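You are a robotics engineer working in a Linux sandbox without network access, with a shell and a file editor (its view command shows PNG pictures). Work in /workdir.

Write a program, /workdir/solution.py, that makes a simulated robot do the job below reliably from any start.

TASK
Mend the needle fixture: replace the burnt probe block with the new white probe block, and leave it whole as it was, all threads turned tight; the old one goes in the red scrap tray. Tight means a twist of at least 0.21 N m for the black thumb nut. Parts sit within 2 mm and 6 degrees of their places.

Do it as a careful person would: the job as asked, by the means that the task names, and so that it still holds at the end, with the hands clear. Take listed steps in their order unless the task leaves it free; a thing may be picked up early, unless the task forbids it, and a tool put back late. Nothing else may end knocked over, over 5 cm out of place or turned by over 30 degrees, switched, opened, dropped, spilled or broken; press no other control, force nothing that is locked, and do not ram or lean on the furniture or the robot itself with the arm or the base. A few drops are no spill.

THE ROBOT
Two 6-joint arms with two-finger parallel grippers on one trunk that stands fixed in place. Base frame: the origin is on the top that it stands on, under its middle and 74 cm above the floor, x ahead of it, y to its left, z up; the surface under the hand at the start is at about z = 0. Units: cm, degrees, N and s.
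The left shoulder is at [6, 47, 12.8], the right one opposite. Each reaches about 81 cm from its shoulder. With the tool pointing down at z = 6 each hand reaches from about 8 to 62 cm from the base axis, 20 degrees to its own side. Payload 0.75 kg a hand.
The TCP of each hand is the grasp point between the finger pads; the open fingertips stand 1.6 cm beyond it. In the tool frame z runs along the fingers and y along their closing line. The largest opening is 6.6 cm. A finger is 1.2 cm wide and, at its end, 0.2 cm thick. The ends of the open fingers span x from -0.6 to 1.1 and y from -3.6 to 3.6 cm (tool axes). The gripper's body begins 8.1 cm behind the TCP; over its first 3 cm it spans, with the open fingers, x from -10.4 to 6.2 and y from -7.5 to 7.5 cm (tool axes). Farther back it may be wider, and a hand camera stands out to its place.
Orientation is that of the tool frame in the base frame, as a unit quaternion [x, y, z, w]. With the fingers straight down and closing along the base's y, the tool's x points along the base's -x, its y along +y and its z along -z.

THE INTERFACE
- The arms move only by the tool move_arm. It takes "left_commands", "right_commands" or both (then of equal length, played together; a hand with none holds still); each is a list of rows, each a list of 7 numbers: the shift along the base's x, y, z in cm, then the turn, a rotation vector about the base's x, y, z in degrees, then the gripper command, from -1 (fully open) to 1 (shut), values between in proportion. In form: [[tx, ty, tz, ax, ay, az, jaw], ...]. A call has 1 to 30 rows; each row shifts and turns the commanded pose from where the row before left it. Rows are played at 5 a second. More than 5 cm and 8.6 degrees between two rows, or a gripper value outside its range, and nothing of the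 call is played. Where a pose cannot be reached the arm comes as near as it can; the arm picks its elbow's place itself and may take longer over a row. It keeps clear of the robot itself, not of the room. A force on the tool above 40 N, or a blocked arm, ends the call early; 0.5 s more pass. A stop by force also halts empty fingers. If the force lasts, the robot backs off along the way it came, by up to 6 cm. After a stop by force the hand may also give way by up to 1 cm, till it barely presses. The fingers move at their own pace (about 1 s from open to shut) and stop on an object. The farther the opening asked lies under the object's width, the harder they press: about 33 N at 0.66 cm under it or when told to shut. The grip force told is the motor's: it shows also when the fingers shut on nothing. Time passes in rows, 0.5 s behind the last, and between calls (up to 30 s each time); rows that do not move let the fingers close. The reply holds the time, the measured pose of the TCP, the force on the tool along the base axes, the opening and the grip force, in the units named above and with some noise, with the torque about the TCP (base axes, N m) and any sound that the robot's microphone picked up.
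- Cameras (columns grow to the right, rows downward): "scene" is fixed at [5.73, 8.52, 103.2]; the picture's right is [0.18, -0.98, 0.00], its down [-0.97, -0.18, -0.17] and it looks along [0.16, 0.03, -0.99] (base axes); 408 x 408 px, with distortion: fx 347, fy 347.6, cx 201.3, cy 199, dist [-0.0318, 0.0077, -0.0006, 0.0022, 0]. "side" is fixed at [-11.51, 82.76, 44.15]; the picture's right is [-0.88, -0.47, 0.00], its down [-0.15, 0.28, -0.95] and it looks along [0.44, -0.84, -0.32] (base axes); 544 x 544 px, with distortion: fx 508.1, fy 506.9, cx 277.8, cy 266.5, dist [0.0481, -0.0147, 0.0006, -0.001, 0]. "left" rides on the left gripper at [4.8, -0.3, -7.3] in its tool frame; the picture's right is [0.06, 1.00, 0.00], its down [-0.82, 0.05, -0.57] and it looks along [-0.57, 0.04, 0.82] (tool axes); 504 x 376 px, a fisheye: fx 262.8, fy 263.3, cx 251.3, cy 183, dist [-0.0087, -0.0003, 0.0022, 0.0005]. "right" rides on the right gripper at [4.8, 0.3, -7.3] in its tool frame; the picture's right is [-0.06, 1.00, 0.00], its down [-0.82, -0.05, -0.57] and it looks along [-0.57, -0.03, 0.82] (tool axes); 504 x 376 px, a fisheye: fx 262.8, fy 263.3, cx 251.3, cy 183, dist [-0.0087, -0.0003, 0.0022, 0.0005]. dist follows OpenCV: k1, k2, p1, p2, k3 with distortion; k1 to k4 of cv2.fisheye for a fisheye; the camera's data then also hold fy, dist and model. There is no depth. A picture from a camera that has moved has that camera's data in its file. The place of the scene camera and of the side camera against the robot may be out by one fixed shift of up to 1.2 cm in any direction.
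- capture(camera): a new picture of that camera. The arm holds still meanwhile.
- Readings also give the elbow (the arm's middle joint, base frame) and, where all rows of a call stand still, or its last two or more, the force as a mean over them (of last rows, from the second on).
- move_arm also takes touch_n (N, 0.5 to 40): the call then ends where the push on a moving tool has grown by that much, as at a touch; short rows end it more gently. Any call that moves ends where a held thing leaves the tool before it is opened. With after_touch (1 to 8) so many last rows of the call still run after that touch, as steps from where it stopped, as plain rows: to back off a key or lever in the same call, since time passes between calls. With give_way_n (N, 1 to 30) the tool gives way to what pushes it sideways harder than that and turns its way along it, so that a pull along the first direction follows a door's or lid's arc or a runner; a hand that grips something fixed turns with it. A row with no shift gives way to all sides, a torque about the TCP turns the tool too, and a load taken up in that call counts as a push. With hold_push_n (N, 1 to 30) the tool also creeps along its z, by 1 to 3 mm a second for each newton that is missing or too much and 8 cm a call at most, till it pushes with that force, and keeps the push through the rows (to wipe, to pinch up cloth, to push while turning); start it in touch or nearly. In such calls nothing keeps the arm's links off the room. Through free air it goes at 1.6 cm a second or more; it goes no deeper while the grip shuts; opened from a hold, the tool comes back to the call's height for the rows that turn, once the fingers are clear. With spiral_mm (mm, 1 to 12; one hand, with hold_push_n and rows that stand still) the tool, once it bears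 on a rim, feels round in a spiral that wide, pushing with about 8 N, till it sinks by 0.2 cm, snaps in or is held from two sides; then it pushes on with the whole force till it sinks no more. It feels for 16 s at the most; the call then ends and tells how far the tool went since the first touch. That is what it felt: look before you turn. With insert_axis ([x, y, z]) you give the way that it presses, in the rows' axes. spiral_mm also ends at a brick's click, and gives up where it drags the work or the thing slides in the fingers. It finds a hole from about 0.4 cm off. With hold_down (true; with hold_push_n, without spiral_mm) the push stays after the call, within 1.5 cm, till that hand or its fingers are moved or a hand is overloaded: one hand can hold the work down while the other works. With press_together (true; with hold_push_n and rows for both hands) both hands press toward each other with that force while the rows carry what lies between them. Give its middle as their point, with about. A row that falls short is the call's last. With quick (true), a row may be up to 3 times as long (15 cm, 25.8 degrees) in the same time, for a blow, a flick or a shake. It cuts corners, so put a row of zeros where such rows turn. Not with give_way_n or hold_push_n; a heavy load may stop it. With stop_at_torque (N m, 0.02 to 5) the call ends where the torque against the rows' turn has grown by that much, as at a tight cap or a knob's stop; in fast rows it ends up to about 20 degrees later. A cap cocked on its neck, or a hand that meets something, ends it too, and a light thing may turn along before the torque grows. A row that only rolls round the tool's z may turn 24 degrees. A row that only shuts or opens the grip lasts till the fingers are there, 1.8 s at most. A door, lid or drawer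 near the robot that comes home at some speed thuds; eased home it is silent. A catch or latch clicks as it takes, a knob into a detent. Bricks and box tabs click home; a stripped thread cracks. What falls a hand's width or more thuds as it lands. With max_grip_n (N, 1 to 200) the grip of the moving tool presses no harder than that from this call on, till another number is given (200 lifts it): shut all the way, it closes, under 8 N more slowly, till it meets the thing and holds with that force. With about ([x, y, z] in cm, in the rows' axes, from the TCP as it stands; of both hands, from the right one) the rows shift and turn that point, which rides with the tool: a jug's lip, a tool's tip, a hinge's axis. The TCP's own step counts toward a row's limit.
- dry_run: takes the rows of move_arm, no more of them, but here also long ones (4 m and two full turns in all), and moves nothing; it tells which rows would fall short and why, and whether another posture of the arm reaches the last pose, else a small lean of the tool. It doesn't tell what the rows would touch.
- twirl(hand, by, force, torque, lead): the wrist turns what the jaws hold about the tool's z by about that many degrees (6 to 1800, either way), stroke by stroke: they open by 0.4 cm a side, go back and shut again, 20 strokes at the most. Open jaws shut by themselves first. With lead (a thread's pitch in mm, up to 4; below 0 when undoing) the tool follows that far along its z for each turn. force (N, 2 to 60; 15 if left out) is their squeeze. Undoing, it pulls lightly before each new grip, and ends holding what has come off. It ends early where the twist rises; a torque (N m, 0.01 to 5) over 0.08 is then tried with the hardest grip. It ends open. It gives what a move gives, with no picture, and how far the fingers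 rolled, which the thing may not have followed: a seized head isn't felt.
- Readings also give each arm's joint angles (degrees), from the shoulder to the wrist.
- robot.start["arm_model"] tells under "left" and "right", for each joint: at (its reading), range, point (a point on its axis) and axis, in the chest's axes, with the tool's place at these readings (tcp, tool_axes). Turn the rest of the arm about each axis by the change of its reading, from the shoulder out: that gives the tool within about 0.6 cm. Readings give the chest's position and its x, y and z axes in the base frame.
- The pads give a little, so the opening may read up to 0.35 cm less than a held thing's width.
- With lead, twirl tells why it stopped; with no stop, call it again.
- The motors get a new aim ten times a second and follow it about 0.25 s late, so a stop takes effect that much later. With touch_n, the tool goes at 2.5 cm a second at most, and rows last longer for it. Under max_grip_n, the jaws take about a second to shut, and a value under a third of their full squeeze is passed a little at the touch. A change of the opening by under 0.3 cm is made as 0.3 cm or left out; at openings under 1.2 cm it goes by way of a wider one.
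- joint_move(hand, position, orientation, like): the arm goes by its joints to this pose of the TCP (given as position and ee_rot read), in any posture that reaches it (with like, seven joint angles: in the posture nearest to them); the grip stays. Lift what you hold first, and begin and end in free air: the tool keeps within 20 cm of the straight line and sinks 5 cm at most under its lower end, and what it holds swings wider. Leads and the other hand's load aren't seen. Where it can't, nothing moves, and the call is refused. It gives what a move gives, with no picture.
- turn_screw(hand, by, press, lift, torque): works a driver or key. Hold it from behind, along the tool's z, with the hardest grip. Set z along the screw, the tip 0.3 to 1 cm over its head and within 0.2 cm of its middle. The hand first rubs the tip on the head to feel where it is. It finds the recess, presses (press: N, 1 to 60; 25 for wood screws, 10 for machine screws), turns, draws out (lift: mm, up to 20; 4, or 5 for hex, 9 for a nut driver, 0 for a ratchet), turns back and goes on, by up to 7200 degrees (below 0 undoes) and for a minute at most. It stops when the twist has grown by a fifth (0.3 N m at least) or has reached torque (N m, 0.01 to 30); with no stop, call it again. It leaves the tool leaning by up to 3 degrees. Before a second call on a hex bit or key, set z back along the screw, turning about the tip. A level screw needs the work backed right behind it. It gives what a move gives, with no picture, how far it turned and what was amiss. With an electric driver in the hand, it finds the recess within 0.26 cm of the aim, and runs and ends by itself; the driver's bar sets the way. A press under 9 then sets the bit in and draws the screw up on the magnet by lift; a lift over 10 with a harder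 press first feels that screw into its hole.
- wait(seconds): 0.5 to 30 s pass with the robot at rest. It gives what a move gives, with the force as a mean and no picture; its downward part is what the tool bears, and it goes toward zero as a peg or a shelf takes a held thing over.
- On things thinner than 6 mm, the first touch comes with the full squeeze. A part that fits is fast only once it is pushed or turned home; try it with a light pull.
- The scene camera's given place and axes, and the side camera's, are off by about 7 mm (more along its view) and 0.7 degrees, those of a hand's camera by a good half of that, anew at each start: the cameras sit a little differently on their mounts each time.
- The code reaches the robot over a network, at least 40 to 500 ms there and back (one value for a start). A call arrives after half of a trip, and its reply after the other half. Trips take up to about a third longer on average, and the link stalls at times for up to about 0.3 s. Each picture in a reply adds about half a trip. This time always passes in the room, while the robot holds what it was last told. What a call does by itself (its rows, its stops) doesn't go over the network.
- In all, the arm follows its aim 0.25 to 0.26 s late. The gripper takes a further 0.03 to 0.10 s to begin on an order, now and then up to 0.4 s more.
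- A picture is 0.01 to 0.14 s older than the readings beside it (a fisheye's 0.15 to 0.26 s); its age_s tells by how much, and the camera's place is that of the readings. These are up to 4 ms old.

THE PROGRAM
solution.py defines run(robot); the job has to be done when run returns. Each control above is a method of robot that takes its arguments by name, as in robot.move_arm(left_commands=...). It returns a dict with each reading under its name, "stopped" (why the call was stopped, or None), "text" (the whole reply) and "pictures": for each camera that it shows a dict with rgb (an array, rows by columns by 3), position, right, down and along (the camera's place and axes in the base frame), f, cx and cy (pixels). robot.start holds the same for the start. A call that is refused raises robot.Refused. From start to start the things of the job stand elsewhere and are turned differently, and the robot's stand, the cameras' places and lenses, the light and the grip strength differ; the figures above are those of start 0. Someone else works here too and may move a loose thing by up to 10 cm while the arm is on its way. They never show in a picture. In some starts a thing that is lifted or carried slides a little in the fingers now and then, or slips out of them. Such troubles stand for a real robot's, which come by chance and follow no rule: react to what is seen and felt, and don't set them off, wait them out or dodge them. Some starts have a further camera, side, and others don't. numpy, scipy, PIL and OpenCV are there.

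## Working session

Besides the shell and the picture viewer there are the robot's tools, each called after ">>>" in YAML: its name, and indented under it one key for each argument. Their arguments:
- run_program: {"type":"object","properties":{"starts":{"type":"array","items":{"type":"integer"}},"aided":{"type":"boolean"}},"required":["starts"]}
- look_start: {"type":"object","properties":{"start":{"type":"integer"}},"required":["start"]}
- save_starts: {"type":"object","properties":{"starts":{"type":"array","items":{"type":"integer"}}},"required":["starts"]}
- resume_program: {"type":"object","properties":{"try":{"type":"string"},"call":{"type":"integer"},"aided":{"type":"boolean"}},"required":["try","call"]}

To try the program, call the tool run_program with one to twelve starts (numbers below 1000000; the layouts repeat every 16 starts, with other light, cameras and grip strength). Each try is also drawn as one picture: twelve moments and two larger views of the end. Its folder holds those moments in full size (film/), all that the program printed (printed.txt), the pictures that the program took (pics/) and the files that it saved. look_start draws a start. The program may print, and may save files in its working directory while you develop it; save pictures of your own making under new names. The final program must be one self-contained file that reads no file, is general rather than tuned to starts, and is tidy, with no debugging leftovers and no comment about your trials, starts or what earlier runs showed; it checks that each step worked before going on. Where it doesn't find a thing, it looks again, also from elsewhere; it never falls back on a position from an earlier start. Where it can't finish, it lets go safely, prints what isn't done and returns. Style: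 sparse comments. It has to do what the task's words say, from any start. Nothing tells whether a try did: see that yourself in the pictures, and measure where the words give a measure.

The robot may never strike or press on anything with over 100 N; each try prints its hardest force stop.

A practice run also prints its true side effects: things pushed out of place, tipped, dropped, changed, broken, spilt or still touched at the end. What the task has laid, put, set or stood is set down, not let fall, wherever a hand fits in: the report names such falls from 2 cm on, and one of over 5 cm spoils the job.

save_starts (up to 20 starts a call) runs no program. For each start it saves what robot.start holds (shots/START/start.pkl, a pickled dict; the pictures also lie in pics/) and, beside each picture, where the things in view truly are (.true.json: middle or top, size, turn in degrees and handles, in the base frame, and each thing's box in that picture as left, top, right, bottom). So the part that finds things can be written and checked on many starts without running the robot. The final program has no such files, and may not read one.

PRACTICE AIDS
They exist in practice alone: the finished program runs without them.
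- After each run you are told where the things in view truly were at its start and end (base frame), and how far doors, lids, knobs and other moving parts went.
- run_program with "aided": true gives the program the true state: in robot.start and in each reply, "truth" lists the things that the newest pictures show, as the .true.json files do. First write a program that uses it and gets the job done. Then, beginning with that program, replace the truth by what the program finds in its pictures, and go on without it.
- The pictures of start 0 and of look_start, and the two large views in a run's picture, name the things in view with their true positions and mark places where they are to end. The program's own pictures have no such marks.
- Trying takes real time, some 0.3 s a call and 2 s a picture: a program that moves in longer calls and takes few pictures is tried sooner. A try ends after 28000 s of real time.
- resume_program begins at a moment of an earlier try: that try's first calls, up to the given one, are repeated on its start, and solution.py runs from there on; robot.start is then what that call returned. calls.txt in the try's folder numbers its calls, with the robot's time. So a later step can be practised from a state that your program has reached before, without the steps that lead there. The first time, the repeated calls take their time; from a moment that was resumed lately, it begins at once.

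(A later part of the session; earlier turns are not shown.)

```bash
cd /workdir && cat dev/job.py
```

```text
TRAVEL = 0.75
# twists as read, which takes in up to 0.09 N m of the wrist's friction
TIGHT, FIRM = 0.32, 0.36
MAST_BERTH = 16
WORKPLACE, NEAREST, FARTHEST = np.array([22, 0]), -4, 44


class Stuck(Exception):
    """The job can't be finished."""


class Part:
    """A part that is 'seated' in the fixture, 'held', 'lying' about, 'lost' or 'scrapped'."""

    def __init__(self, name, shape, pattern, tint, seat, size, hold, across):
        """`size` is half its length, half its width and its height; it is gripped `hold` above its foot."""
        self.name, self.shape, self.pattern, self.tint, self.seat = name, shape, pattern, tint, seat
        self.size, self.hold, self.across = np.array(size), hold, across
        self.round = size[0] == size[1]
        self.state, self.pose, self.turn, self.home = 'seated', None, 0.0, None
        self.measured = self.fallen = False

    def endwise(self, turn=None):
        return not self.round and abs(np.sin(self.turn if turn is None else turn)) > 0.5

    def width(self, turn=None):
        """The opening that the fingers read when they grip it with this turn."""
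        return self.across + 2 * (self.size[0] - self.size[1]) * self.endwise(turn)

    def gape(self, turn=None):
        return min(OPENING, self.width(turn) + (1.2 if self.round else 1.5))

    def box(self):
        return level(self.pose), *self.size[:2], self.pose[2, 3] + self.size @ np.abs(self.pose[2, :3])

    def outline(self):
        return np.array([[x, y, 0] for x in np.linspace(-1, 1, int(self.size[0]) + 1) for y in (-1, 1)]) * self.size

    def has_its_colour(self, view, T):
        a = turns(360, 15)
        ring = np.c_[np.cos(a), np.sin(a)]
        ring = ring if self.round else ring / np.abs(ring).max(1)[:, None]
        rim = np.c_[ring * (self.size[:2] - 0.25), np.full(len(a), NUT_HEIGHT if self.round else BLOCK_HEIGHT)]
        return self.tint(colours(view, view.project(apply(T, rim)))).mean() > 0.2


def hand_points(width):
    """Points on the outside of the fingers and the gripper's body, in the tool frame; the +y side comes first."""
    w = width / 2
    finger = [[x, w + y, z] for x1, y, z in ((0.7, 0.3, 1.6), (1, 0.75, 0.5), (1.2, 1.2, -0.6), (1.5, 1.75, -1.5),
                                             (1.8, 2.3, -2.5), (2.4, 4.2, -4)) for x in (-x1, x1)]
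    body = [[x, 7.5, -8.1] for x in (-10.4, -6, -2, 2, 6.2)] + [[x, y, -8.1] for x in (-10.4, 7.5) for y in (0, 3.7)]
    side = np.array(finger + body)
    return np.vstack([side, side * [1, -1, 1]])


def outside(P, box):
    """How far points lie beside and above an upright box."""
    pose, half_x, half_y, height = box
    Q = apply(inv(pose), P)
    return np.linalg.norm(np.maximum(np.abs(Q[..., :2]) - [half_x, half_y], 0), axis=-1), P[..., 2] - height


def room(P, boxes):
    """Least distance between the boxes and each set of points."""
    gaps = (outside(P, box) for box in boxes)
    return np.min([np.hypot(beside, np.maximum(above, 0)).min(-1) for beside, above in gaps], axis=0)


def perched(T):
    """Whether a part with this pose lies on something other than the table alone."""
    return T[2, 3] > 0.9 or lean(T) > 4


def placed(points, spots, yaw):
    return spots[:, None] + points @ rot([0, 0, yaw]).T


class Job:
    def __init__(self, link):
        self.link = link
        self.arms = [Arm(link, hand) for hand in ('left', 'right')]
        self.arm = None
        top, pocket = flat(0, 0, BASE_TOP, 0), flat(0, 0, POCKET_FLOOR, 0)
        studs = [flat(x, 0, NUT_SEAT, 0) for x in (-STUD_X, STUD_X)]
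        self.nuts = [Part('thumb nut', nut_shape(), NUT_PATTERN, black, stud, (1.5, 1.5, 1.6), 2.2, 2.87)
                     for stud in studs]
        self.plate = Part('guide plate', add_plate(Shape(), 0), PLATE_PATTERN, green, top, (10, 2.7, 2.6), 2.4, 5.35)
        self.old = Part('burnt block', block_shape(), BURNT_PATTERN, brown, pocket, (1.8, 1.3, 4.1), 3.3, 2.5)
        self.new = Part('white block', block_shape(), WHITE_PATTERN, cream, pocket, (1.8, 1.3, 4.1), 3.3, 2.5)
        self.new.state = 'lost'
        self.parts = self.nuts + [self.plate, self.old, self.new]
        self.fixture = self.tray = self.table = None
        self.scene_shift = np.zeros(3)
        self.undisturbed, self.loosened = set(), False

    # Moving about

    def obstacles(self, but=None):
        boxes = [(np.eye(4), 4.5, 4.5, 9), (np.eye(4), 2.5, 2.5, 100)]
        if self.fixture is not None:
            boxes += [(level(self.fixture), 11, 5.2, 3.3), (level(self.fixture), 10.3, 2.7, 8)]
        if self.tray is not None and but != 'tray':
            boxes.append((self.tray, 6.5, 5, 4.5 if self.old.state == 'scrapped' else 2.8))
        return boxes + [part.box() for part in self.parts if part.state == 'lying' and part is not but]

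    def clear_height(self, T):
        """The least height at which the hand and its load pass over everything at this place."""
        arm = self.arm
        points = hand_points(arm.width)
        if arm.held:
            points = np.vstack([points, apply(arm.in_hand, arm.held.outline())])
        P = apply(T, points)
        rises = [1.8 - P[:, 2].min()]
        for box in self.obstacles()[2:]:
            beside, above = outside(P, box)
            rises += list(1.0 - above[beside < 2])
        return T[2, 3] + max(rises)

    def travel(self, goal):
        """Goes to a pose over the things on the table and round the camera mast."""
        arm = self.arm
        goal, here = arm.within_reach(goal), arm.pose

        def outward(T):
            T = arm.eased(T, 20, max(12 - T[2, 3], 0))
            T[:2, 3] *= max(1, MAST_BERTH / np.linalg.norm(T[:2, 3]))
            return T

        path = [here] + arm.line(goal, 2.5)
        if np.linalg.norm(gap(goal, here) * [1, 1, 0, 0, 0, 15]) > 5:
            path = [here] + stepped([here] + [outward(T) for T in path[1:]] + [goal])
        need = np.array([max(T[2, 3], self.clear_height(T)) for T in path])
        xy = np.array([T[:2, 3] for T in path])
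        heights = (need - 1.5 * np.linalg.norm(xy[:, None] - xy, axis=2)).max(1)
        path = stepped([here] + [raised(T, z - T[2, 3]) for T, z in zip(path, heights)] + [goal])
        if path:
            arm.follow(path)

    def look_from(self, p, roll=0):
        self.travel(self.arm.eased(self.arm.facing(p, roll)))
        return Sight(self.arm)

    def park(self):
        if self.arm:
            self.travel(self.arm.facing([28, self.arm.side * 43, 17]))
        self.arm = None

    def use(self, arm):
        if self.arm not in (None, arm):
            self.park()
        self.arm = arm
        return arm

    def nearest(self, T):
        return min(self.arms, key=lambda arm: arm.distance(T[:3, 3]))

    # Looking

    def scene(self):
        """Takes the hands out of the way and looks from above."""
        self.park()
        view = View(self.link.capture(camera='scene')['pictures']['scene'])
        return view, flat(*self.scene_shift, 0) @ view.given

    def scene_search(self, view, eye, part):
        bare = BareTable(view, eye)
        found = search(view, eye, part.pattern, WORKPLACE, 42, keep=8)
        found = [(T, score, bare.around(T[:3, 3], 4.5)) for T, score in found]
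        found = [f for f in found if part is self.plate or (f[2] > 0.3 and not self.taken(f[0], part))]
        return [f[0] for f in sorted(found, key=lambda f: -f[1] - 0.5 * f[2])]

    def sweep(self, pattern):
        """Yields what the hands' cameras find of a pattern, all over the table."""
        for x, y in ((24, 27), (22, 9), (10, 21), (22, -9), (24, -27), (10, -21)):
            self.use(self.nearest(flat(x, y, 0, 0)))
            sight = self.look_from([x, y, 17])
            found = search(sight.view, sight.eye, pattern, np.array([x, y]), 14, sight.mask, 1)
            yield from (T for T, score in found if score > 0.4)

    def spot(self, pattern, name, picture):
        found = search(*picture, pattern, WORKPLACE, 42)
        pose = found[0][0] if found else next(self.sweep(pattern), None)
        if pose is None:
            raise Snag(f'the {name} is not to be seen')
        return pose

    def taken(self, T, part):
        """Whether something else is known to stand at this place."""
        return any(outside(T[:3, 3], box)[0] < 0.3 for box in self.obstacles(part))

    def survey(self):
        for arm in self.arms:
            self.use(arm)
            view = View(self.link.start['pictures'][arm.hand])
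            if not arm.calibrate(view) and not arm.calibrate(self.look_from([24, arm.side * 30, 17]).view):
                raise Snag(f'the {arm.hand} camera does not show the fingers')
        view, eye = self.scene()
        self.fixture = self.spot(SHUT_PATTERN, 'fixture', (view, eye))
        self.tray = self.spot(TRAY_PATTERN, 'scrap tray', (view, eye))
        from_above = self.fixture
        for arm in sorted(self.arms, key=lambda arm: -arm.distance(self.fixture[:3, 3])):
            self.use(arm)
            self.study_fixture()
        beliefs = [(arm.anchor, arm.cov[6:, 6:]) for arm in self.arms]
        if np.hypot(*(beliefs[0][0] - beliefs[1][0])[:2]) < 4:
            for arm, belief in zip(self.arms, beliefs[::-1]):
                arm.agree(*belief)
            self.fixture = flat(*self.arm.anchor[:2], 0, self.arm.anchor[2])
        shift = np.r_[self.fixture[:2, 3] - from_above[:2, 3], 0]
        if np.linalg.norm(shift) < 4:
            self.scene_shift = self.scene_shift + shift
            self.tray, eye = flat(*shift, 0) @ self.tray, flat(*shift, 0) @ eye
        self.table = BareTable(view, eye)
        for T in self.scene_search(view, eye, self.new)[:1]:
            self.new.pose, self.new.state = T, 'lying'
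        note('survey', self.fixture, self.tray, self.new.pose, self.scene_shift)

    def study_fixture(self):
        """Looks at the fixture from a few places, which also shows how the arm's readings are off."""
        arm, seen = self.arm, 0
        for back, z, roll in ((3, 16, 0), (10, 12, 25), (6, 19, -30), (0, 14, 70)):
            p = self.fixture[:3, 3]
            way = arm.bearing(p)
            seen += self.see_fixture(self.look_from([p[0] - back * np.cos(way), p[1] - back * np.sin(way), z], roll))
            if seen == 2:
                return
        if not seen:
            self.fixture = self.alike(self.spot(self.fixture_patterns()[0], 'fixture', self.scene()))
            self.use(arm)
            raise Snag('the fixture was not where it was expected')

    def fixture_patterns(self):
        return {'seated': [SHUT_PATTERN], 'lost': [OPEN_PATTERN, SHUT_PATTERN]}.get(self.plate.state, [OPEN_PATTERN])

    def occluders(self, sight):
        arm = sight.arm
        return [(arm.held.shape, inv(arm.mount) @ arm.in_hand)] if arm.held else []

    def alike(self, T):
        """The fixture looks much the same turned half round; this picks the way it is known to stand."""
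        return min((T, T @ flat(0, 0, 0, np.pi)), key=lambda T: abs(wrap(yaw_of(T) - yaw_of(self.fixture))))

    def see_fixture(self, sight):
        arm, shut = sight.arm, self.plate.state in ('seated', 'lost')
        known, others = arm.cov is not None, self.occluders(sight)
        sigma = [0.7, 0.7, 0.1, 0.004, 0.004, 0.05] if known else [2, 2, 2, 0.08, 0.08, 0.1]

        def guesses():
            hand = flat(*arm.pose[:2, 3], 0, 0)
            for play in (0, 0.08, -0.08) if known else ():
                yield hand @ flat(0, 0, 0, play) @ inv(hand) @ self.fixture
            for pattern in self.fixture_patterns():
                for T, _ in search(sight.view, sight.eye, pattern, self.fixture[:2, 3], 13, sight.mask, 2):
                    yield self.alike(T)

        fits = []
        for guess in guesses():
            T = inv(sight.eye) @ guess
            shape = fixture_shape(shut, self.plate.state == 'lost')
            f = locate(sight.view, shape, T, sigma, sight.mask, others, 22 if known else 30)
            if shut and self.loosened:
                f = fit(sight.view, fixture_shape(shut, True), T, sigma, sight.mask, others, (5, 3, 2, 2), start=f.pose)
            if f.share > 0.65 and f.count > (40 if known else 80):
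                fits.append(f)
                if f.share > 0.8:
                    break
            note('SEE POOR', f.count, f.share)
        if fits:
            f = max(fits, key=lambda f: f.count * f.share)
            arm.learn(f.pose, arm.hand in self.undisturbed)
            self.undisturbed.add(arm.hand)
            self.fixture = sight.eye @ f.pose
            note('see', f.count, f.share, self.fixture, f.spread[:3])
        return bool(fits)

    def look_at_fixture(self):
        sight = Sight(self.arm)
        if self.arm.held:
            self.see_held(sight)
        if not self.see_fixture(sight):
            raise Snag('the fixture is not in sight')
        return sight

    def see_held(self, sight):
        """Measures how the load sits in the fingers."""
        arm, part = sight.arm, sight.arm.held
        guess, pivot = inv(arm.mount) @ arm.in_hand, (part.hold - 1) * Z
        axes = [1, 0, 2, 4, 3, 5] if part.endwise() else range(6)
        sigma = np.take([0.4, 0.2, 0.4, 0.001, 0.06 if part is self.plate else 0.001, 0.004], axes)
        f = locate(sight.view, part.shape, guess, sigma, sight.mask, reach=16, pivot=pivot)
        if f.share < 0.8:
            sigma = np.take([0.6, 0.1, 0.6, 0.01, 0.2, 0.01], axes)
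            slants = [np.take([0, 0, 0, 0, a, 0], axes) for a in (0, 0.3, -0.3)]
            fits = [locate(sight.view, part.shape, guess @ nudge(d, pivot), sigma, sight.mask, reach=24, pivot=pivot)
                    for d in slants]
            tipped = max(fits, key=lambda f: f.count * f.share)
            note('tipped', f.share, tipped.share)
            f = tipped if tipped.share > f.share + 0.1 and tipped.count > f.count else f
        note('held', f.count, f.share, dg(gap(inv(arm.mount @ f.pose), downward([0, 0, part.hold], part.turn))))
        if f.share < 0.5 or lean(arm.mount @ f.pose) > 20 or abs(apply(arm.mount @ f.pose, pivot)[1]) > 0.25:
            raise Snag(f'the {part.name} has shifted in the fingers')
        arm.in_hand = arm.mount @ f.pose

    def see_seated(self, sight, part, rises, least=0.55):
        """Where a part sits against its seat on the fixture, or None where it isn't seen there."""
        seat = inv(sight.eye) @ self.fixture @ part.seat
        sigma = [0.12, 0.12, 1.5, 0.002, 0.002, 0.002] if part.round else [0.15, 0.15, 1.5, 0.02, 0.02, 0.02]
        starts = [seat @ flat(0, 0, z, 0) for z in rises]
        fits = [fit(sight.view, part.shape, seat, sigma, sight.mask, reaches=(6, 4, 3, 2, 2), start=T) for T in starts]
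        if max(f.share for f in fits) < 0.7:
            sigma[:3] = 0.4, 0.4, 0.15
            fits += [locate(sight.view, part.shape, T, sigma, sight.mask, reach=14) for T in starts]
        f = max(fits, key=lambda f: f.count * f.share)
        note('seated', f.count, f.share, dg(gap(inv(seat) @ f.pose, np.eye(4))))
< truncated lines 316-612 >
...ost')

    # The steps of the job

    def over_seat(self, part, rise, roll=None):
        """Brings the hand over a part's seat and looks at the fixture."""
        arm = self.arm
        if roll is None:
            part.turn = min(turns(360, 180), key=lambda turn: abs(arm.roll(self.fixture @ downward([0, 0, 0], turn))))
        for z in (13.5, part.seat[2, 3] + part.hold + rise):
            p = apply(self.fixture, [part.seat[0, 3], 0, z])
            self.travel(downward(p, yaw_of(self.fixture) + part.turn) if roll is None else arm.facing(p, roll))
            if z == 13.5 and not self.see_fixture(Sight(arm)):
                self.study_fixture()
                raise Snag('the fixture was not in sight')
        return self.look_at_fixture()

    def centre_on(self, nut, offset):
        arm = self.arm
        goal = downward(apply(self.fixture @ nut.seat, offset + nut.hold * Z), heading(arm.pose))
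        arm.settle(goal, 0.12, 0.25, 0.9, 3)
        arm.relax()
        note('centre', dg(gap(arm.pose, goal)), np.degrees(arm.slack))

    def see_nut(self, nut, about=None):
        rises = (0, 0.4, 0.8) if about is None else (about, about - 0.25, about + 0.25)
        offset = self.see_seated(self.look_at_fixture(), nut, rises)
        if offset is None:
            raise Snag('the nut is not to be seen on its stud')
        return offset

    def turn_nut(self, nut, to, force=25, **options):
        self.undisturbed.clear()
        self.loosened, nut.fallen = True, False
        stopped = self.arm.stroke(to, 0, max_grip_n=force, **options)
        note('turned', stopped, self.arm.force, self.arm.twist, self.arm.width, np.degrees(self.arm.joints[5]))
        if not self.arm.grips(nut):
            raise Snag('the fingers missed the nut')
        return stopped

    def wind_back(self, nut, to):
        """Lets the nut go and turns the hand back, high enough to pass over the needles."""
        arm = self.arm
        arm.move(downward(arm.pose[:3, 3] + 1.1 * Z, heading(arm.pose)), 0.6, width=nut.gape())
        arm.stroke(to)

    def unscrew(self, nut):
        if nut.state == 'seated':
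            arm = self.use(self.nearest(self.fixture @ nut.seat))
            arm.grip(nut.gape())
            self.over_seat(nut, 2.6, -ROLL)
            offset, free = self.see_nut(nut), 0
            if nut.home is None:
                nut.home = min(offset[2], 0.1)
            for _ in range(16):
                self.centre_on(nut, offset)
                if nut.fallen:
                    self.close_on(nut)
                    break
                self.turn_nut(nut, ROLL)
                free += ramp(offset[2] - nut.home, TRAVEL - 0.3, TRAVEL - 0.05)
                if free > 1.8:
                    break
                self.wind_back(nut, -ROLL)
                offset = self.see_nut(nut, offset[2] + 0.1)
            else:
                raise Snag('the nut does not come undone')
            self.lift_out(nut, 1.8)
        self.set_aside(nut)

    def lift_out(self, part, by):
        arm = self.arm
        self.hold(part)
        self.undisturbed.clear()
        if not arm.draw_up(arm.pose, by, 13):
            arm.held, part.state = None, 'seated'
            raise Snag(f'the {part.name} is still fast')
        self.see_held(Sight(arm))

    def set_aside(self, part):
        if part.state == 'held':
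            self.put(self.free_spot(part, [self.arm]))

    def take_out(self, part, by):
        arm = self.use(self.nearest(self.fixture))
        arm.grip(OPENING if part.fallen else part.gape())
        self.over_seat(part, 2.2)
        for rise in (1.2, 0):
            arm.settle(self.fixture @ part.seat @ downward([0, 0, part.hold + rise], part.turn), 0.1, 0.2, 1, 4)
            if rise:
                self.look_at_fixture()
        self.close_on(part)
        self.lift_out(part, by)

    def remove_plate(self):
        plate = self.plate
        if plate.state == 'seated':
            self.take_out(plate, 5.4)
        elif plate.state == 'lying' and perched(plate.pose):
            self.take(plate, self.nearest(self.fixture))
        self.set_aside(plate)

    def tray_spot(self, arm):
        """The best pose in the tray for the burnt block from this arm, or None."""
        options = []
        for x in np.linspace(-2.7, 2.7, 5):
            for y in (-1.3, 0, 1.3):
                for turn in turns(360, 90):
                    T = self.tray @ downward([x, y, self.old.hold + 0.4], turn)
                    space = room(apply(T, hand_points(self.old.gape())), self.obstacles('tray'))
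                    clear = space > 1 and T[0, 3] + arm.side * T[1, 3] > 0
                    if clear and arm.reaches(T[:3, 3] + 5 * Z) and abs(arm.roll(T)) < 2.6:
                        cost = np.hypot(x, 2 * y) + 0.5 * abs(arm.roll(T) - arm.roll(arm.pose))
                        options.append((cost + 2 * max(4 - space, 0) + 2 * arm.cramp(T[:3, 3] + 4 * Z), T))
        return min(options, key=lambda o: o[0])[1] if options else None

    def over_tray(self, height):
        goal = self.tray_spot(self.arm)
        if goal is None:
            raise Snag('the tray is out of reach')
        return raised(goal, height - goal[2, 3])

    def study_tray(self):
        """Looks at the tray from one place after another until its ends and its sides are measured."""
        arm = self.arm
        for height, back, turn in ((11, 3, 0), (14, 0, 0.7), (14, 4, 0), (14, 0, -0.7), (17, 0, 0)):
            T = arm.eased(self.over_tray(height) @ flat(back, 0, 0, turn))
            if room(apply(T, hand_points(arm.width)), self.obstacles()) > 2 and abs(arm.roll(T)) < 2.8:
                self.travel(T)
                if self.see_tray():
                    return
        raise Snag('the ends of the tray are not to be seen')

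    def scrap_old(self):
        part = self.old
        if part.state == 'scrapped':
            return
        if part.state == 'seated':
            self.take_out(part, 2.7)
        first = self.arm or self.nearest(self.tray)
        arm = first if self.tray_spot(first) is not None else self.nearest(self.tray)
        self.take(part, arm)
        for _ in range(3):
            self.study_tray()
            goal, before = self.over_tray(7.8), self.tray
            self.travel(goal)
            arm.settle(goal, 0.4, 0.6, 2, 2)
            sure = self.see_tray() or np.hypot(*gap(self.tray, before)[:2]) < 1.5
            if sure and np.all(np.abs(apply(inv(self.tray), arm.pose[:3, 3])[:2]) < [3.4, 1.9]):
                break
        else:
            raise Snag('the hand did not come to rest over the tray')
        goal = level(arm.pose @ arm.in_hand) @ inv(arm.in_hand)
        arm.move(raised(goal, 1.8), 0.8)
        if self.sink(goal, 0.4) > 0.8:
            raise Snag('the burnt block did not reach the floor of the tray')
        self.let_go('scrapped')
        if not self.see_scrapped(Sight(arm)):
            part.state = 'lost'
            raise Snag('the burnt block is not to be seen in the tray')

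    def seat_goal(self, part, rise):
        """The hand's pose that holds the load this far above its seat."""
        arm = self.arm
        target = self.fixture @ part.seat @ flat(0, 0, rise, 0)
        if part.round:
            return target @ flat(0, 0, 0, yaw_of(inv(target) @ arm.pose @ arm.in_hand)) @ inv(arm.in_hand)
        goals = [target @ flat(0, 0, 0, a) @ inv(arm.in_hand) for a in turns(360, 180)]
        if part is self.plate and abs(arm.roll(goals[0])) < 2.8:
            return goals[0]
        return min(goals, key=lambda T: abs(arm.roll(T)))

    def misfit(self, part):
        """How far the load's lower end lies beside its seat, and how far above."""
        P = inv(self.fixture @ part.seat) @ self.arm.pose @ self.arm.in_hand
        ends = np.array([[k * (0 if part.round else 0.88 * part.size[0]), 0, 0] for k in (-1, 1)])
        there = apply(P, ends * np.sign(P[0, 0]))
        return np.linalg.norm((there - ends)[:, :2], axis=1).max(), P[2, 3]

    def line_up(self, part, rise, off):
        arm = self.arm
        for _ in range(6):
            goal = self.seat_goal(part, rise)
            arm.settle(goal, 0.6 * off, 0.2, 0.45 if part is self.plate else 0.9, 3)
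            if part is self.plate:
                self.see_held(Sight(arm))
            else:
                self.look_at_fixture()
            beside, above = self.misfit(part)
            note('line up', beside, above, dg(gap(arm.pose, self.seat_goal(part, rise))))
            if beside < off and abs(above - rise) < 0.3:
                return

    def insert(self, part, entry, rest):
        """Lowers the load onto its seat, which it meets at the height `entry` and where it stops at `rest`."""
        arm = self.arm
        for _ in range(4):
            self.line_up(part, entry + 0.35, 0.1)
            self.undisturbed.clear()
            left = self.sink(self.seat_goal(part, 0), rest, 0.14)
            truth(arm)
            if left < 0.3:
                return
            arm.move(self.seat_goal(part, entry + 0.8), 0.7)
        raise Snag(f'the {part.name} does not go onto its seat')

    def check_seated(self, part):
        offset = self.see_seated(self.look_at_fixture(), part, (0, 0.5, 1.0))
        if offset is None or offset[2] > 0.22:
            raise Snag(f'the {part.name} does not sit home')

    def sits_home(self, part):
        self.use(self.nearest(self.fixture)).grip(part.gape())
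        offset = self.see_seated(self.over_seat(part, 4), part, (0, 0.5, 1.0), 0.8)
        return offset is not None and offset[2] < 0.15

    def fit_new(self):
        part = self.new
        if part.state == 'seated':
            if self.sits_home(part):
                return
            self.take_out(part, 2.7)
        self.take(part, self.nearest(self.fixture))
        self.travel(self.seat_goal(part, 5))
        self.look_at_fixture()
        self.line_up(part, 3.2, 0.3)
        self.insert(part, BASE_TOP - POCKET_FLOOR, 0)
        self.let_go('seated')
        self.check_seated(part)

    def fit_plate(self):
        part = self.plate
        if part.state == 'seated':
            if self.sits_home(part):
                return
            self.take_out(part, 5.4)
        self.take(part, self.nearest(self.fixture))
        # the plate hides the fixture once it is over it
        self.travel(self.fixture @ flat(0, -7.5, 0, 0) @ inv(self.fixture) @ self.seat_goal(part, 5.2))
        self.look_at_fixture()
        self.travel(self.seat_goal(part, 5.2))
        self.insert(part, STUD_TOP - BASE_TOP, 0)
        self.let_go('seated')
        self.check_seated(part)

    def tighten(self, nut, near):
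        """One clockwise stroke, in small steps from where the twist rises; tells the greatest twist read."""
        arm, peak = self.arm, 0
        force = 200 if near else 25
        while arm.wrist > 8 - ROLL and self.turn_nut(nut, -ROLL, force, step=10 if near else 23, stop_at_torque=0.12):
            for k in range(9):
                if arm.width < nut.width() - 0.22:
                    return 0
                if arm.wrist < -ROLL or (k > 2 and peak < 0.15):
                    break
                self.turn_nut(nut, arm.wrist - 5, 200, step=2.5)
                peak = max(peak, arm.twist)
                if peak > FIRM:
                    break
            if peak > 0.15:
                break
        return peak

    def screw_on(self, nut):
        arm = self.nearest(self.fixture @ nut.seat)
        if nut.state == 'seated':
            self.use(arm).grip(nut.gape())
            self.over_seat(nut, 2.6, ROLL)
        else:
            self.take(nut, arm)
            self.travel(arm.facing(apply(self.fixture @ nut.seat, [0, 0, nut.hold + 4]), ROLL))
            self.look_at_fixture()
            self.insert(nut, STUD_TOP - NUT_SEAT, TRAVEL)
            arm.held, nut.state = None, 'seated'
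            if np.hypot(*arm.in_hand[:2, 3]) < 0.25 and lean(arm.in_hand) < 3:
                self.turn_nut(nut, -ROLL)
            self.wind_back(nut, ROLL)
        offset = self.see_nut(nut)
        for _ in range(14):
            self.centre_on(nut, offset)
            peak = self.tighten(nut, offset[2] < 0.2)
            truth(arm)
            self.wind_back(nut, ROLL)
            offset = self.see_nut(nut, max(offset[2] - 0.1, 0))
            if peak > TIGHT and offset[2] > 0.28:
                self.unscrew(nut)
                raise Snag('the nut seized before it was down')
            if peak > TIGHT:
                print(f'nut tightened to {peak:.2f} N m as read')
                return
        raise Snag('the nut does not come tight')

    def fetch_new(self):
        self.bring_near(self.new, self.nearest(self.fixture))

    def steps(self):
        return ([('find the fixture and the tray', self.survey), ('find the white block', self.fetch_new)]
                + [('undo a nut', self.unscrew, nut) for nut in self.nuts]
                + [('lift the plate off', self.remove_plate), ('scrap the burnt block', self.scrap_old),
                   ('fit the white block', self.fit_new), ('put the plate back', self.fit_plate)]
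                + [('tighten a nut', self.screw_on, nut) for nut in self.nuts])

    # When something goes wrong

    def come_clear(self):
        """Raises the hand from the work and makes sure of its load."""
        arm = self.arm
        if arm is None:
            return
        part = arm.held
        if part and not arm.grips(part):
            arm.held, part.state, part.pose = None, 'lost', level(arm.pose @ arm.in_hand)
            self.undisturbed.clear()
        if not arm.held and arm.jaw > 0.9:
            arm.grip(max(arm.width + 1.2, 4))
        arm.move(downward([*arm.pose[:2, 3], max(arm.pose[2, 3], 12)], heading(arm.pose)), 1.0)
        if arm.held:
            try:
                self.see_held(Sight(arm))
            except Snag:
                self.lay_down()

    def recover(self):
        self.come_clear()
        for part in self.parts:
            if part.state == 'lost' and part.pose is not None:
                self.find(part)

    def attempt(self, step, *args):
        for tries in range(6):
            try:
                if tries:
                    self.recover()
                step(*args)
                return True
            except (Snag, self.link.Refused) as snag:
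                print(snag)
                note('SNAG', snag)
                truth(self.arm or self.arms[0])
            except Stuck as stuck:
                print(stuck)
                break
        return False

    def withdraw(self):
        for _ in range(4):
            try:
                self.come_clear()
                if self.arm and self.arm.held:
                    self.lay_down()
                self.park()
                return True
            except (Snag, Stuck, self.link.Refused) as snag:
                print(snag)
        return False
```

```bash
cd /workdir && sed -n 316,614p dev/job.py
```

```text
        return (inv(seat) @ f.pose)[:3, 3] if f.share > least and f.count > 20 else None

    def fit_small(self, sight, part):
        """A nut or a block that stands on the table."""
        view, eye = sight.view, sight.eye
        found = search(view, eye, part.pattern, part.pose[:2, 3], 14, sight.mask, 4)
        found.sort(key=lambda c: 0.01 * np.linalg.norm(c[0][:2, 3] - part.pose[:2, 3]) - c[1])
        sigma = [1.5, 1.5, 0.4, 0.025, 0.025, 0.01 if part.round else 0.3]
        for T in [part.pose] * part.measured + [T for T, _ in found]:
            if self.taken(T, part):
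                continue
            fits = []
            for turn in [0] if part.round or T is part.pose else turns(180, 22.5):
                guess = flat(*T[:2, 3], 0, yaw_of(part.pose) + turn)
                fits.append(locate(view, part.shape, inv(eye) @ guess, sigma, sight.mask, reach=16))
                if fits[-1].share > 0.9:
                    break
            f = max(fits, key=lambda f: f.share * f.count)
            note('small', part.name, f.count, f.share, eye @ f.pose)
            if f.share > 0.7 and f.count > 30 and part.has_its_colour(view, f.pose):
                return f
        return None

    def fit_loose_plate(self, sight):
        """The plate on the table or, after a slip, slanting on top of other things."""
        view, eye, plate = sight.view, sight.eye, self.plate
        slants = [(0, 0), (0, 0.14), (0, -0.14), (0, 0.3), (0, -0.3), (0.35, 0), (-0.35, 0)]

        def guesses():
            if plate.measured:
                yield plate.pose
            for rise in (0, 3, 5.5, 1.5, 7):
                pattern = PLATE_HEIGHT + rise, *plate.pattern[1:]
                for T, _ in search(view, eye, pattern, plate.pose[:2, 3], 14, sight.mask, 2):
                    T = flat(*T[:2, 3], rise, yaw_of(plate.pose) + wrap(2 * (yaw_of(T) - yaw_of(plate.pose))) / 2)
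                    for slant in slants if rise else slants[:1]:
                        yield T @ nudge(np.array([0, 0, 0, *slant, 0]), PLATE_HEIGHT * Z)

        best = None
        for T in guesses():
            sigma = [1.5, 1.5, 1, 0.2, 0.15, 0.3] if perched(T) else [1.5, 1.5, 0.4, 0.025, 0.025, 0.3]
            f = locate(view, plate.shape, inv(eye) @ T, sigma, sight.mask, reach=16, pivot=PLATE_HEIGHT * Z)
            least = best.share if best else 0.82 if perched(eye @ f.pose) else 0.7
            # a plate on its back fits as one that is sunk into the table
            if f.count > 60 and f.share > least and (eye @ f.pose)[2, 3] > -0.8:
                best = f
                note('plate', f.count, f.share, eye @ f.pose)
                if f.share > 0.85:
                    break
        return best

    def see_loose(self, sight, part):
        """Looks for a part round where it was last known, and updates its pose."""
        f = self.fit_loose_plate(sight) if part is self.plate else self.fit_small(sight, part)
        if f:
            part.pose, part.state, part.measured = sight.eye @ f.pose, 'lying', True
            if part is not self.plate or not perched(part.pose):
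                part.pose = raised(level(part.pose), part.pose[2, 3])
        return bool(f)

    def see_scrapped(self, sight):
        found = search(sight.view, sight.eye, SCRAP_PATTERN, self.tray[:2, 3], 5, sight.mask, 2)
        note('scrapped?', [(apply(inv(self.tray), T[:3, 3]), score) for T, score in found])
        return any(score > 0.5 and outside(T[:3, 3], (self.tray, 4.9, 3.4, 0))[0] == 0 for T, score in found)

    def find(self, part):
        """Looks for a part from ever farther away."""
        part.state, last = 'lost', part.pose
        seat = self.fixture @ part.seat
        if part is not self.plate and last is not None and np.hypot(*gap(last, seat)[:2]) < 3:
            self.use(self.nearest(seat)).grip(OPENING)
            if self.see_seated(self.over_seat(part, 4, 0 if part.round else None), part, (0, 0.4, 0.8)) is not None:
                part.state, part.fallen = 'seated', True
                return

        def guesses():
            if last is not None:
                yield from ((last, roll) for roll in (0, 120, -120))
            yield from ((T, 0) for T in self.scene_search(*self.scene(), part)[:3])
            yield from ((T, 0) for T in self.sweep(part.pattern) if part is self.plate or not self.taken(T, part))

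        for T, roll in guesses():
            if not NEAREST < T[0, 3] < FARTHEST or self.nearest(T).distance(T[:3, 3]) < 18:
                continue
            self.use(self.arm if self.arm and self.arm.reaches(T[:3, 3]) else self.nearest(T))
            sight = self.look_from([*T[:2, 3], 18 if part is self.plate else 15], roll)
            if part is self.old and outside(T[:3, 3], (self.tray, 6.5, 5, 0))[0] < 4 and self.see_scrapped(sight):
                part.state = 'scrapped'
                return
            part.pose, part.measured = T, False
            if self.see_loose(sight, part):
                if part is self.plate and self.lies_on_seat(part):
                    part.state = 'seated'
                return
            part.pose = last
        raise Snag(f'the {part.name} is not to be seen')

    def lies_on_seat(self, part):
        T = inv(self.fixture @ part.seat) @ part.pose
        return np.linalg.norm(T[:3, 3]) < 1 and abs(np.sin(yaw_of(T))) < 0.1 and lean(T) < 3

    def see_tray(self):
        """Updates the tray's pose; tells whether its ends were in sight as well as its sides."""
        arm = self.arm
        sight = Sight(arm)
        self.see_held(sight)
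        found = [T for T, _ in search(sight.view, sight.eye, TRAY_PATTERN, self.tray[:2, 3], 13, sight.mask, 1)]
        sigma = [2, 2, 0.4, 0.02, 0.02, 0.2]
        for T in [self.tray] + found + [pose_of(self.tray[:3, :3], T[:3, 3]) for T in found]:
            f = locate(sight.view, tray_shape(), inv(sight.eye) @ T, sigma, sight.mask, self.occluders(sight), 40)
            note('tray', f.count, f.share, sight.eye @ f.pose, f.spread[:2])
            if f.share > 0.75 and f.count > 30:
                self.tray = level(sight.eye @ f.pose)
                return f.spread[:2].max() < 0.5
        self.tray = self.spot(TRAY_PATTERN, 'scrap tray', self.scene())
        self.use(arm)
        raise Snag('the tray was not where it was expected')

    # Taking up and setting down

    def free_spot(self, part, arms):
        """A pose on the bare table for the part, where these arms have room to grip it."""
        here = self.arm.pose @ self.arm.in_hand
        spots = np.array([[x, y, 0] for x in np.arange(4, 40, 1.0) for y in np.arange(-38, 38, 1.0)])
        spots = spots[np.all([arm.reaches(spots + 12 * Z) & (arm.distance(spots) > 24) for arm in arms], 0)]
        boxes, best = self.obstacles(), (np.inf, None)
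        cost = 0.1 * np.linalg.norm(spots[:, :2] - here[:2, 3], axis=1)
        cost += np.maximum(spots[:, 0] - self.fixture[0, 3] + 3, 0)
        cost += np.maximum(MAST_BERTH - np.linalg.norm(spots, axis=1), 0) + 2 * self.arm.cramp(spots + 11 * Z)
        if len(arms) == 1:
            cost += 10 * np.all([arm.distance(spots) < 60 for arm in self.arms], 0)
        hand = apply(downward([0, 0, part.hold], part.turn), hand_points(part.gape() + 0.6))
        for turn in np.radians(np.arange(-90, 91, 15)):
            yaw = yaw_of(here) + turn
            foot = placed(part.outline(), spots, yaw)
            wide = placed(part.outline() * (1 + 2.5 / part.size) * [1, 1, 0], spots, yaw)
            space = np.minimum(room(foot, boxes), room(placed(hand, spots, yaw), boxes) + 0.5)
            roll = np.abs(wrap(yaw + part.turn - self.arm.bearing(spots)))
            total = cost + abs(turn) + 3 * np.maximum(4.5 - space, 0) ** 2 + 25 * (1 - self.table.at(wide).mean(1))
            total[(space < 1) | (roll > 2.4)] = np.inf
            if total.min() < best[0]:
                best = total.min(), flat(*spots[total.argmin()], yaw)
        if best[1] is None:
            raise Stuck(f'there is no room on the table for the {part.name}')
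        note('spot', part.name, best[0], best[1])
        return best[1]

    def grasp(self, arm, part):
        """The turn, opening and pose of the hand for taking a part off the table, or None where this arm can't."""
        if not arm.reaches(part.pose[:3, 3] + 7 * Z):
            return None
        p = part.pose[:3, 3]
        toward = -arm.shoulder @ (p[:2] - arm.shoulder) / arm.distance(p) ** 2
        if np.linalg.norm(arm.shoulder + np.clip(toward, 0, 1) * (p[:2] - arm.shoulder)) < 8:
            return None
        options, boxes, as_now = [], self.obstacles(part), heading(arm.pose) - yaw_of(part.pose)
        choices = part.turn + turns(360, 180 if part is self.plate else 90)
        for turn in as_now + turns(360, 30) if part.round else choices:
            T, gape = part.pose @ downward([0, 0, part.hold], turn), part.gape(turn)
            sides = np.minimum(room(apply(T, hand_points(gape)).reshape(2, -1, 3), boxes), 1.2)
            play = (gape - part.width(turn)) / 2 - 0.35
            T = T @ flat(0, np.clip((sides[0] - sides[1]) / 2, -play, play), 0, 0)
            space = room(apply(T, hand_points(gape)), boxes)
            cost = abs(arm.roll(T) - arm.roll(arm.pose)) + 2 * max(2 - space, 0) + 20 * max(0.4 - space, 0)
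            cost += 6 * part.endwise(turn) + 20 * (part is self.plate and turn != part.turn)
            if abs(arm.roll(T)) < 2.85:
                options.append((cost, turn, min(OPENING, gape + 0.7 * (space > 1)), T))
        return min(options, key=lambda o: o[0])[1:]

    def close_on(self, part):
        arm = self.arm
        arm.grip(0, max_grip_n=30)
        if part.fallen and arm.width > part.width() + 0.35:
            # a block that is cocked in its pocket rights itself as it comes up
            start = arm.pose
            if arm.draw_up(start, 1.2, 13) and not arm.grips(part):
                arm.move(start, 0.45, False)
        if not arm.grips(part):
            raise Snag(f'the fingers missed the {part.name}')
        self.hold(part)

    def hold(self, part):
        if part.round:
            part.turn = 0.0
        self.arm.held, self.arm.in_hand = part, inv(downward([0, 0, part.hold], part.turn))
        part.state, part.fallen = 'held', False

    def pick(self, part):
        arm = self.arm
        stages = [(12.5 - part.hold, 2.5), (part.size[2] + 2.3 - part.hold, 0.35), (0, 0.25)]

        def aim():
            grasp = self.grasp(arm, part)
            if grasp is None:
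                raise Snag(f'the {part.name} is out of reach')
            part.turn, opening, goal = grasp
            return opening, arm.eased(goal @ flat(0, 0, -stages[stage][0], 0), 0 if stage else 4)

        stage = 0
        for _ in range(9):
            opening, goal = aim()
            if stage < 2 and abs(arm.width - opening) > 0.35:
                arm.grip(opening)
            if stage == 0 or np.hypot(*gap(goal, arm.pose)[:2]) > 1.5:
                self.travel(goal)
            if stage:
                arm.settle(goal, 0.15, 0.15 if stage == 2 else 0.4, 1.5, 3)
            if not self.see_loose(Sight(arm), part):
                part.state = 'lost'
                raise Snag(f'the {part.name} is not where it was')
            e = gap(aim()[1], arm.pose)
            miss = np.hypot(*e[:2]) + (0 if part.round else 2 * abs(e[5]))
            if miss < stages[stage][1]:
                stage += 1
            elif miss > 0.8:
                stage = min(stage, 1)
            if stage == len(stages):
                break
        else:
            raise Snag(f'the hand did not come to rest at the {part.name}')
        self.close_on(part)
        if part is self.plate and perched(part.pose):
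            bottom = part.box()[3] - PLATE_HEIGHT
            arm.move(raised(level(part.pose), bottom) @ inv(arm.in_hand), 0.4)
            self.lift_out(part, max(STUD_TOP + 1.8 - bottom, 0.9))
        else:
            arm.move(raised(arm.pose, 2), 0.7)
            self.see_held(Sight(arm))

    def bring_near(self, part, arm):
        """Has the other hand pass a part over by way of the table, where it is too far off for this one."""
        if part.state == 'lost':
            self.find(part)
        if part.state == 'lying' and self.grasp(arm, part) is None:
            self.use(next(other for other in self.arms if other is not arm))
            self.pick(part)
        if part.state == 'held' and arm.held is not part:
            self.put(self.free_spot(part, self.arms))

    def take(self, part, arm):
        self.bring_near(part, arm)
        if part.state != 'held':
            self.use(arm)
            self.pick(part)
        if part is self.new and (part.endwise() or lean(arm.in_hand) > 10):
            self.put(self.free_spot(part, [arm]))
            self.pick(part)

    def sink(self, goal, rest, wiggle=0.0):
        """Lowers the load in light steps, circling a little where it stalls; tells how far above `rest` it stays."""
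        arm = self.arm
        above, stalls, step = arm.pose[2, 3] - goal[2, 3], 0, 0.75
        while stalls < 4:
            depth = max(above - (0.45 if stalls else step), rest - 0.4)
            path = arm.line(raised(goal, depth), 0.3)
            if stalls and wiggle:
                end, r = path[-1], wiggle * stalls
                path += [flat(r * np.cos(a), r * np.sin(a), 0, 0) @ end for a in turns(450, 45)] + [end, end]
            arm.follow(path, False)
            was, above = above, arm.pose[2, 3] - goal[2, 3]
            note('sink', stalls, depth, dg(gap(arm.pose, goal)), arm.force)
            if above < rest + 0.22 and depth < rest - 0.2:
                break
            stalls, step = (stalls + 1, 0.75) if above > (was + depth) / 2 - 0.03 else (0, 1.0)
        return above - rest

    def let_go(self, state):
        arm, part = self.arm, self.arm.held
        part.pose, part.state, part.measured = level(arm.pose @ arm.in_hand), state, True
        arm.held, start = None, arm.pose
        arm.grip(part.gape())
        # a finger that brushes the part can catch on it
        for aside, pull in ((0, 9), (0.3, 9), (-0.3, 9), (0, 20)):
            if arm.draw_up(start @ flat(0, aside, 0, 0), part.size[2] + 3.2 - part.hold, pull):
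                return
        raise Snag(f'the fingers do not come clear of the {part.name}')

    def put(self, spot):
        arm, part = self.arm, self.arm.held
        self.travel(raised(spot, 2.5) @ inv(arm.in_hand))
        self.see_held(Sight(arm))
        arm.settle(raised(spot, 1) @ inv(arm.in_hand), 0.4, 0.5, 1.5, 2)
        if self.sink(spot @ inv(arm.in_hand), 0.15) > 0.65:
            self.table.block(spot[:2, 3], 5)
            raise Snag(f'something is in the way of the {part.name}')
        self.let_go('lying')
        if not self.see_loose(Sight(arm), part):
            part.state = 'lost'
            raise Snag(f'the {part.name} is not where it was put')

    def lay_down(self):
        """Sets the load down by touch alone."""
        part = self.arm.held
        goal = self.free_spot(part, [self.arm]) @ downward([0, 0, part.hold], part.turn)
        self.travel(raised(goal, 4))
        self.sink(goal, 0)
        self.let_go('lost')

    # The steps of the job
```

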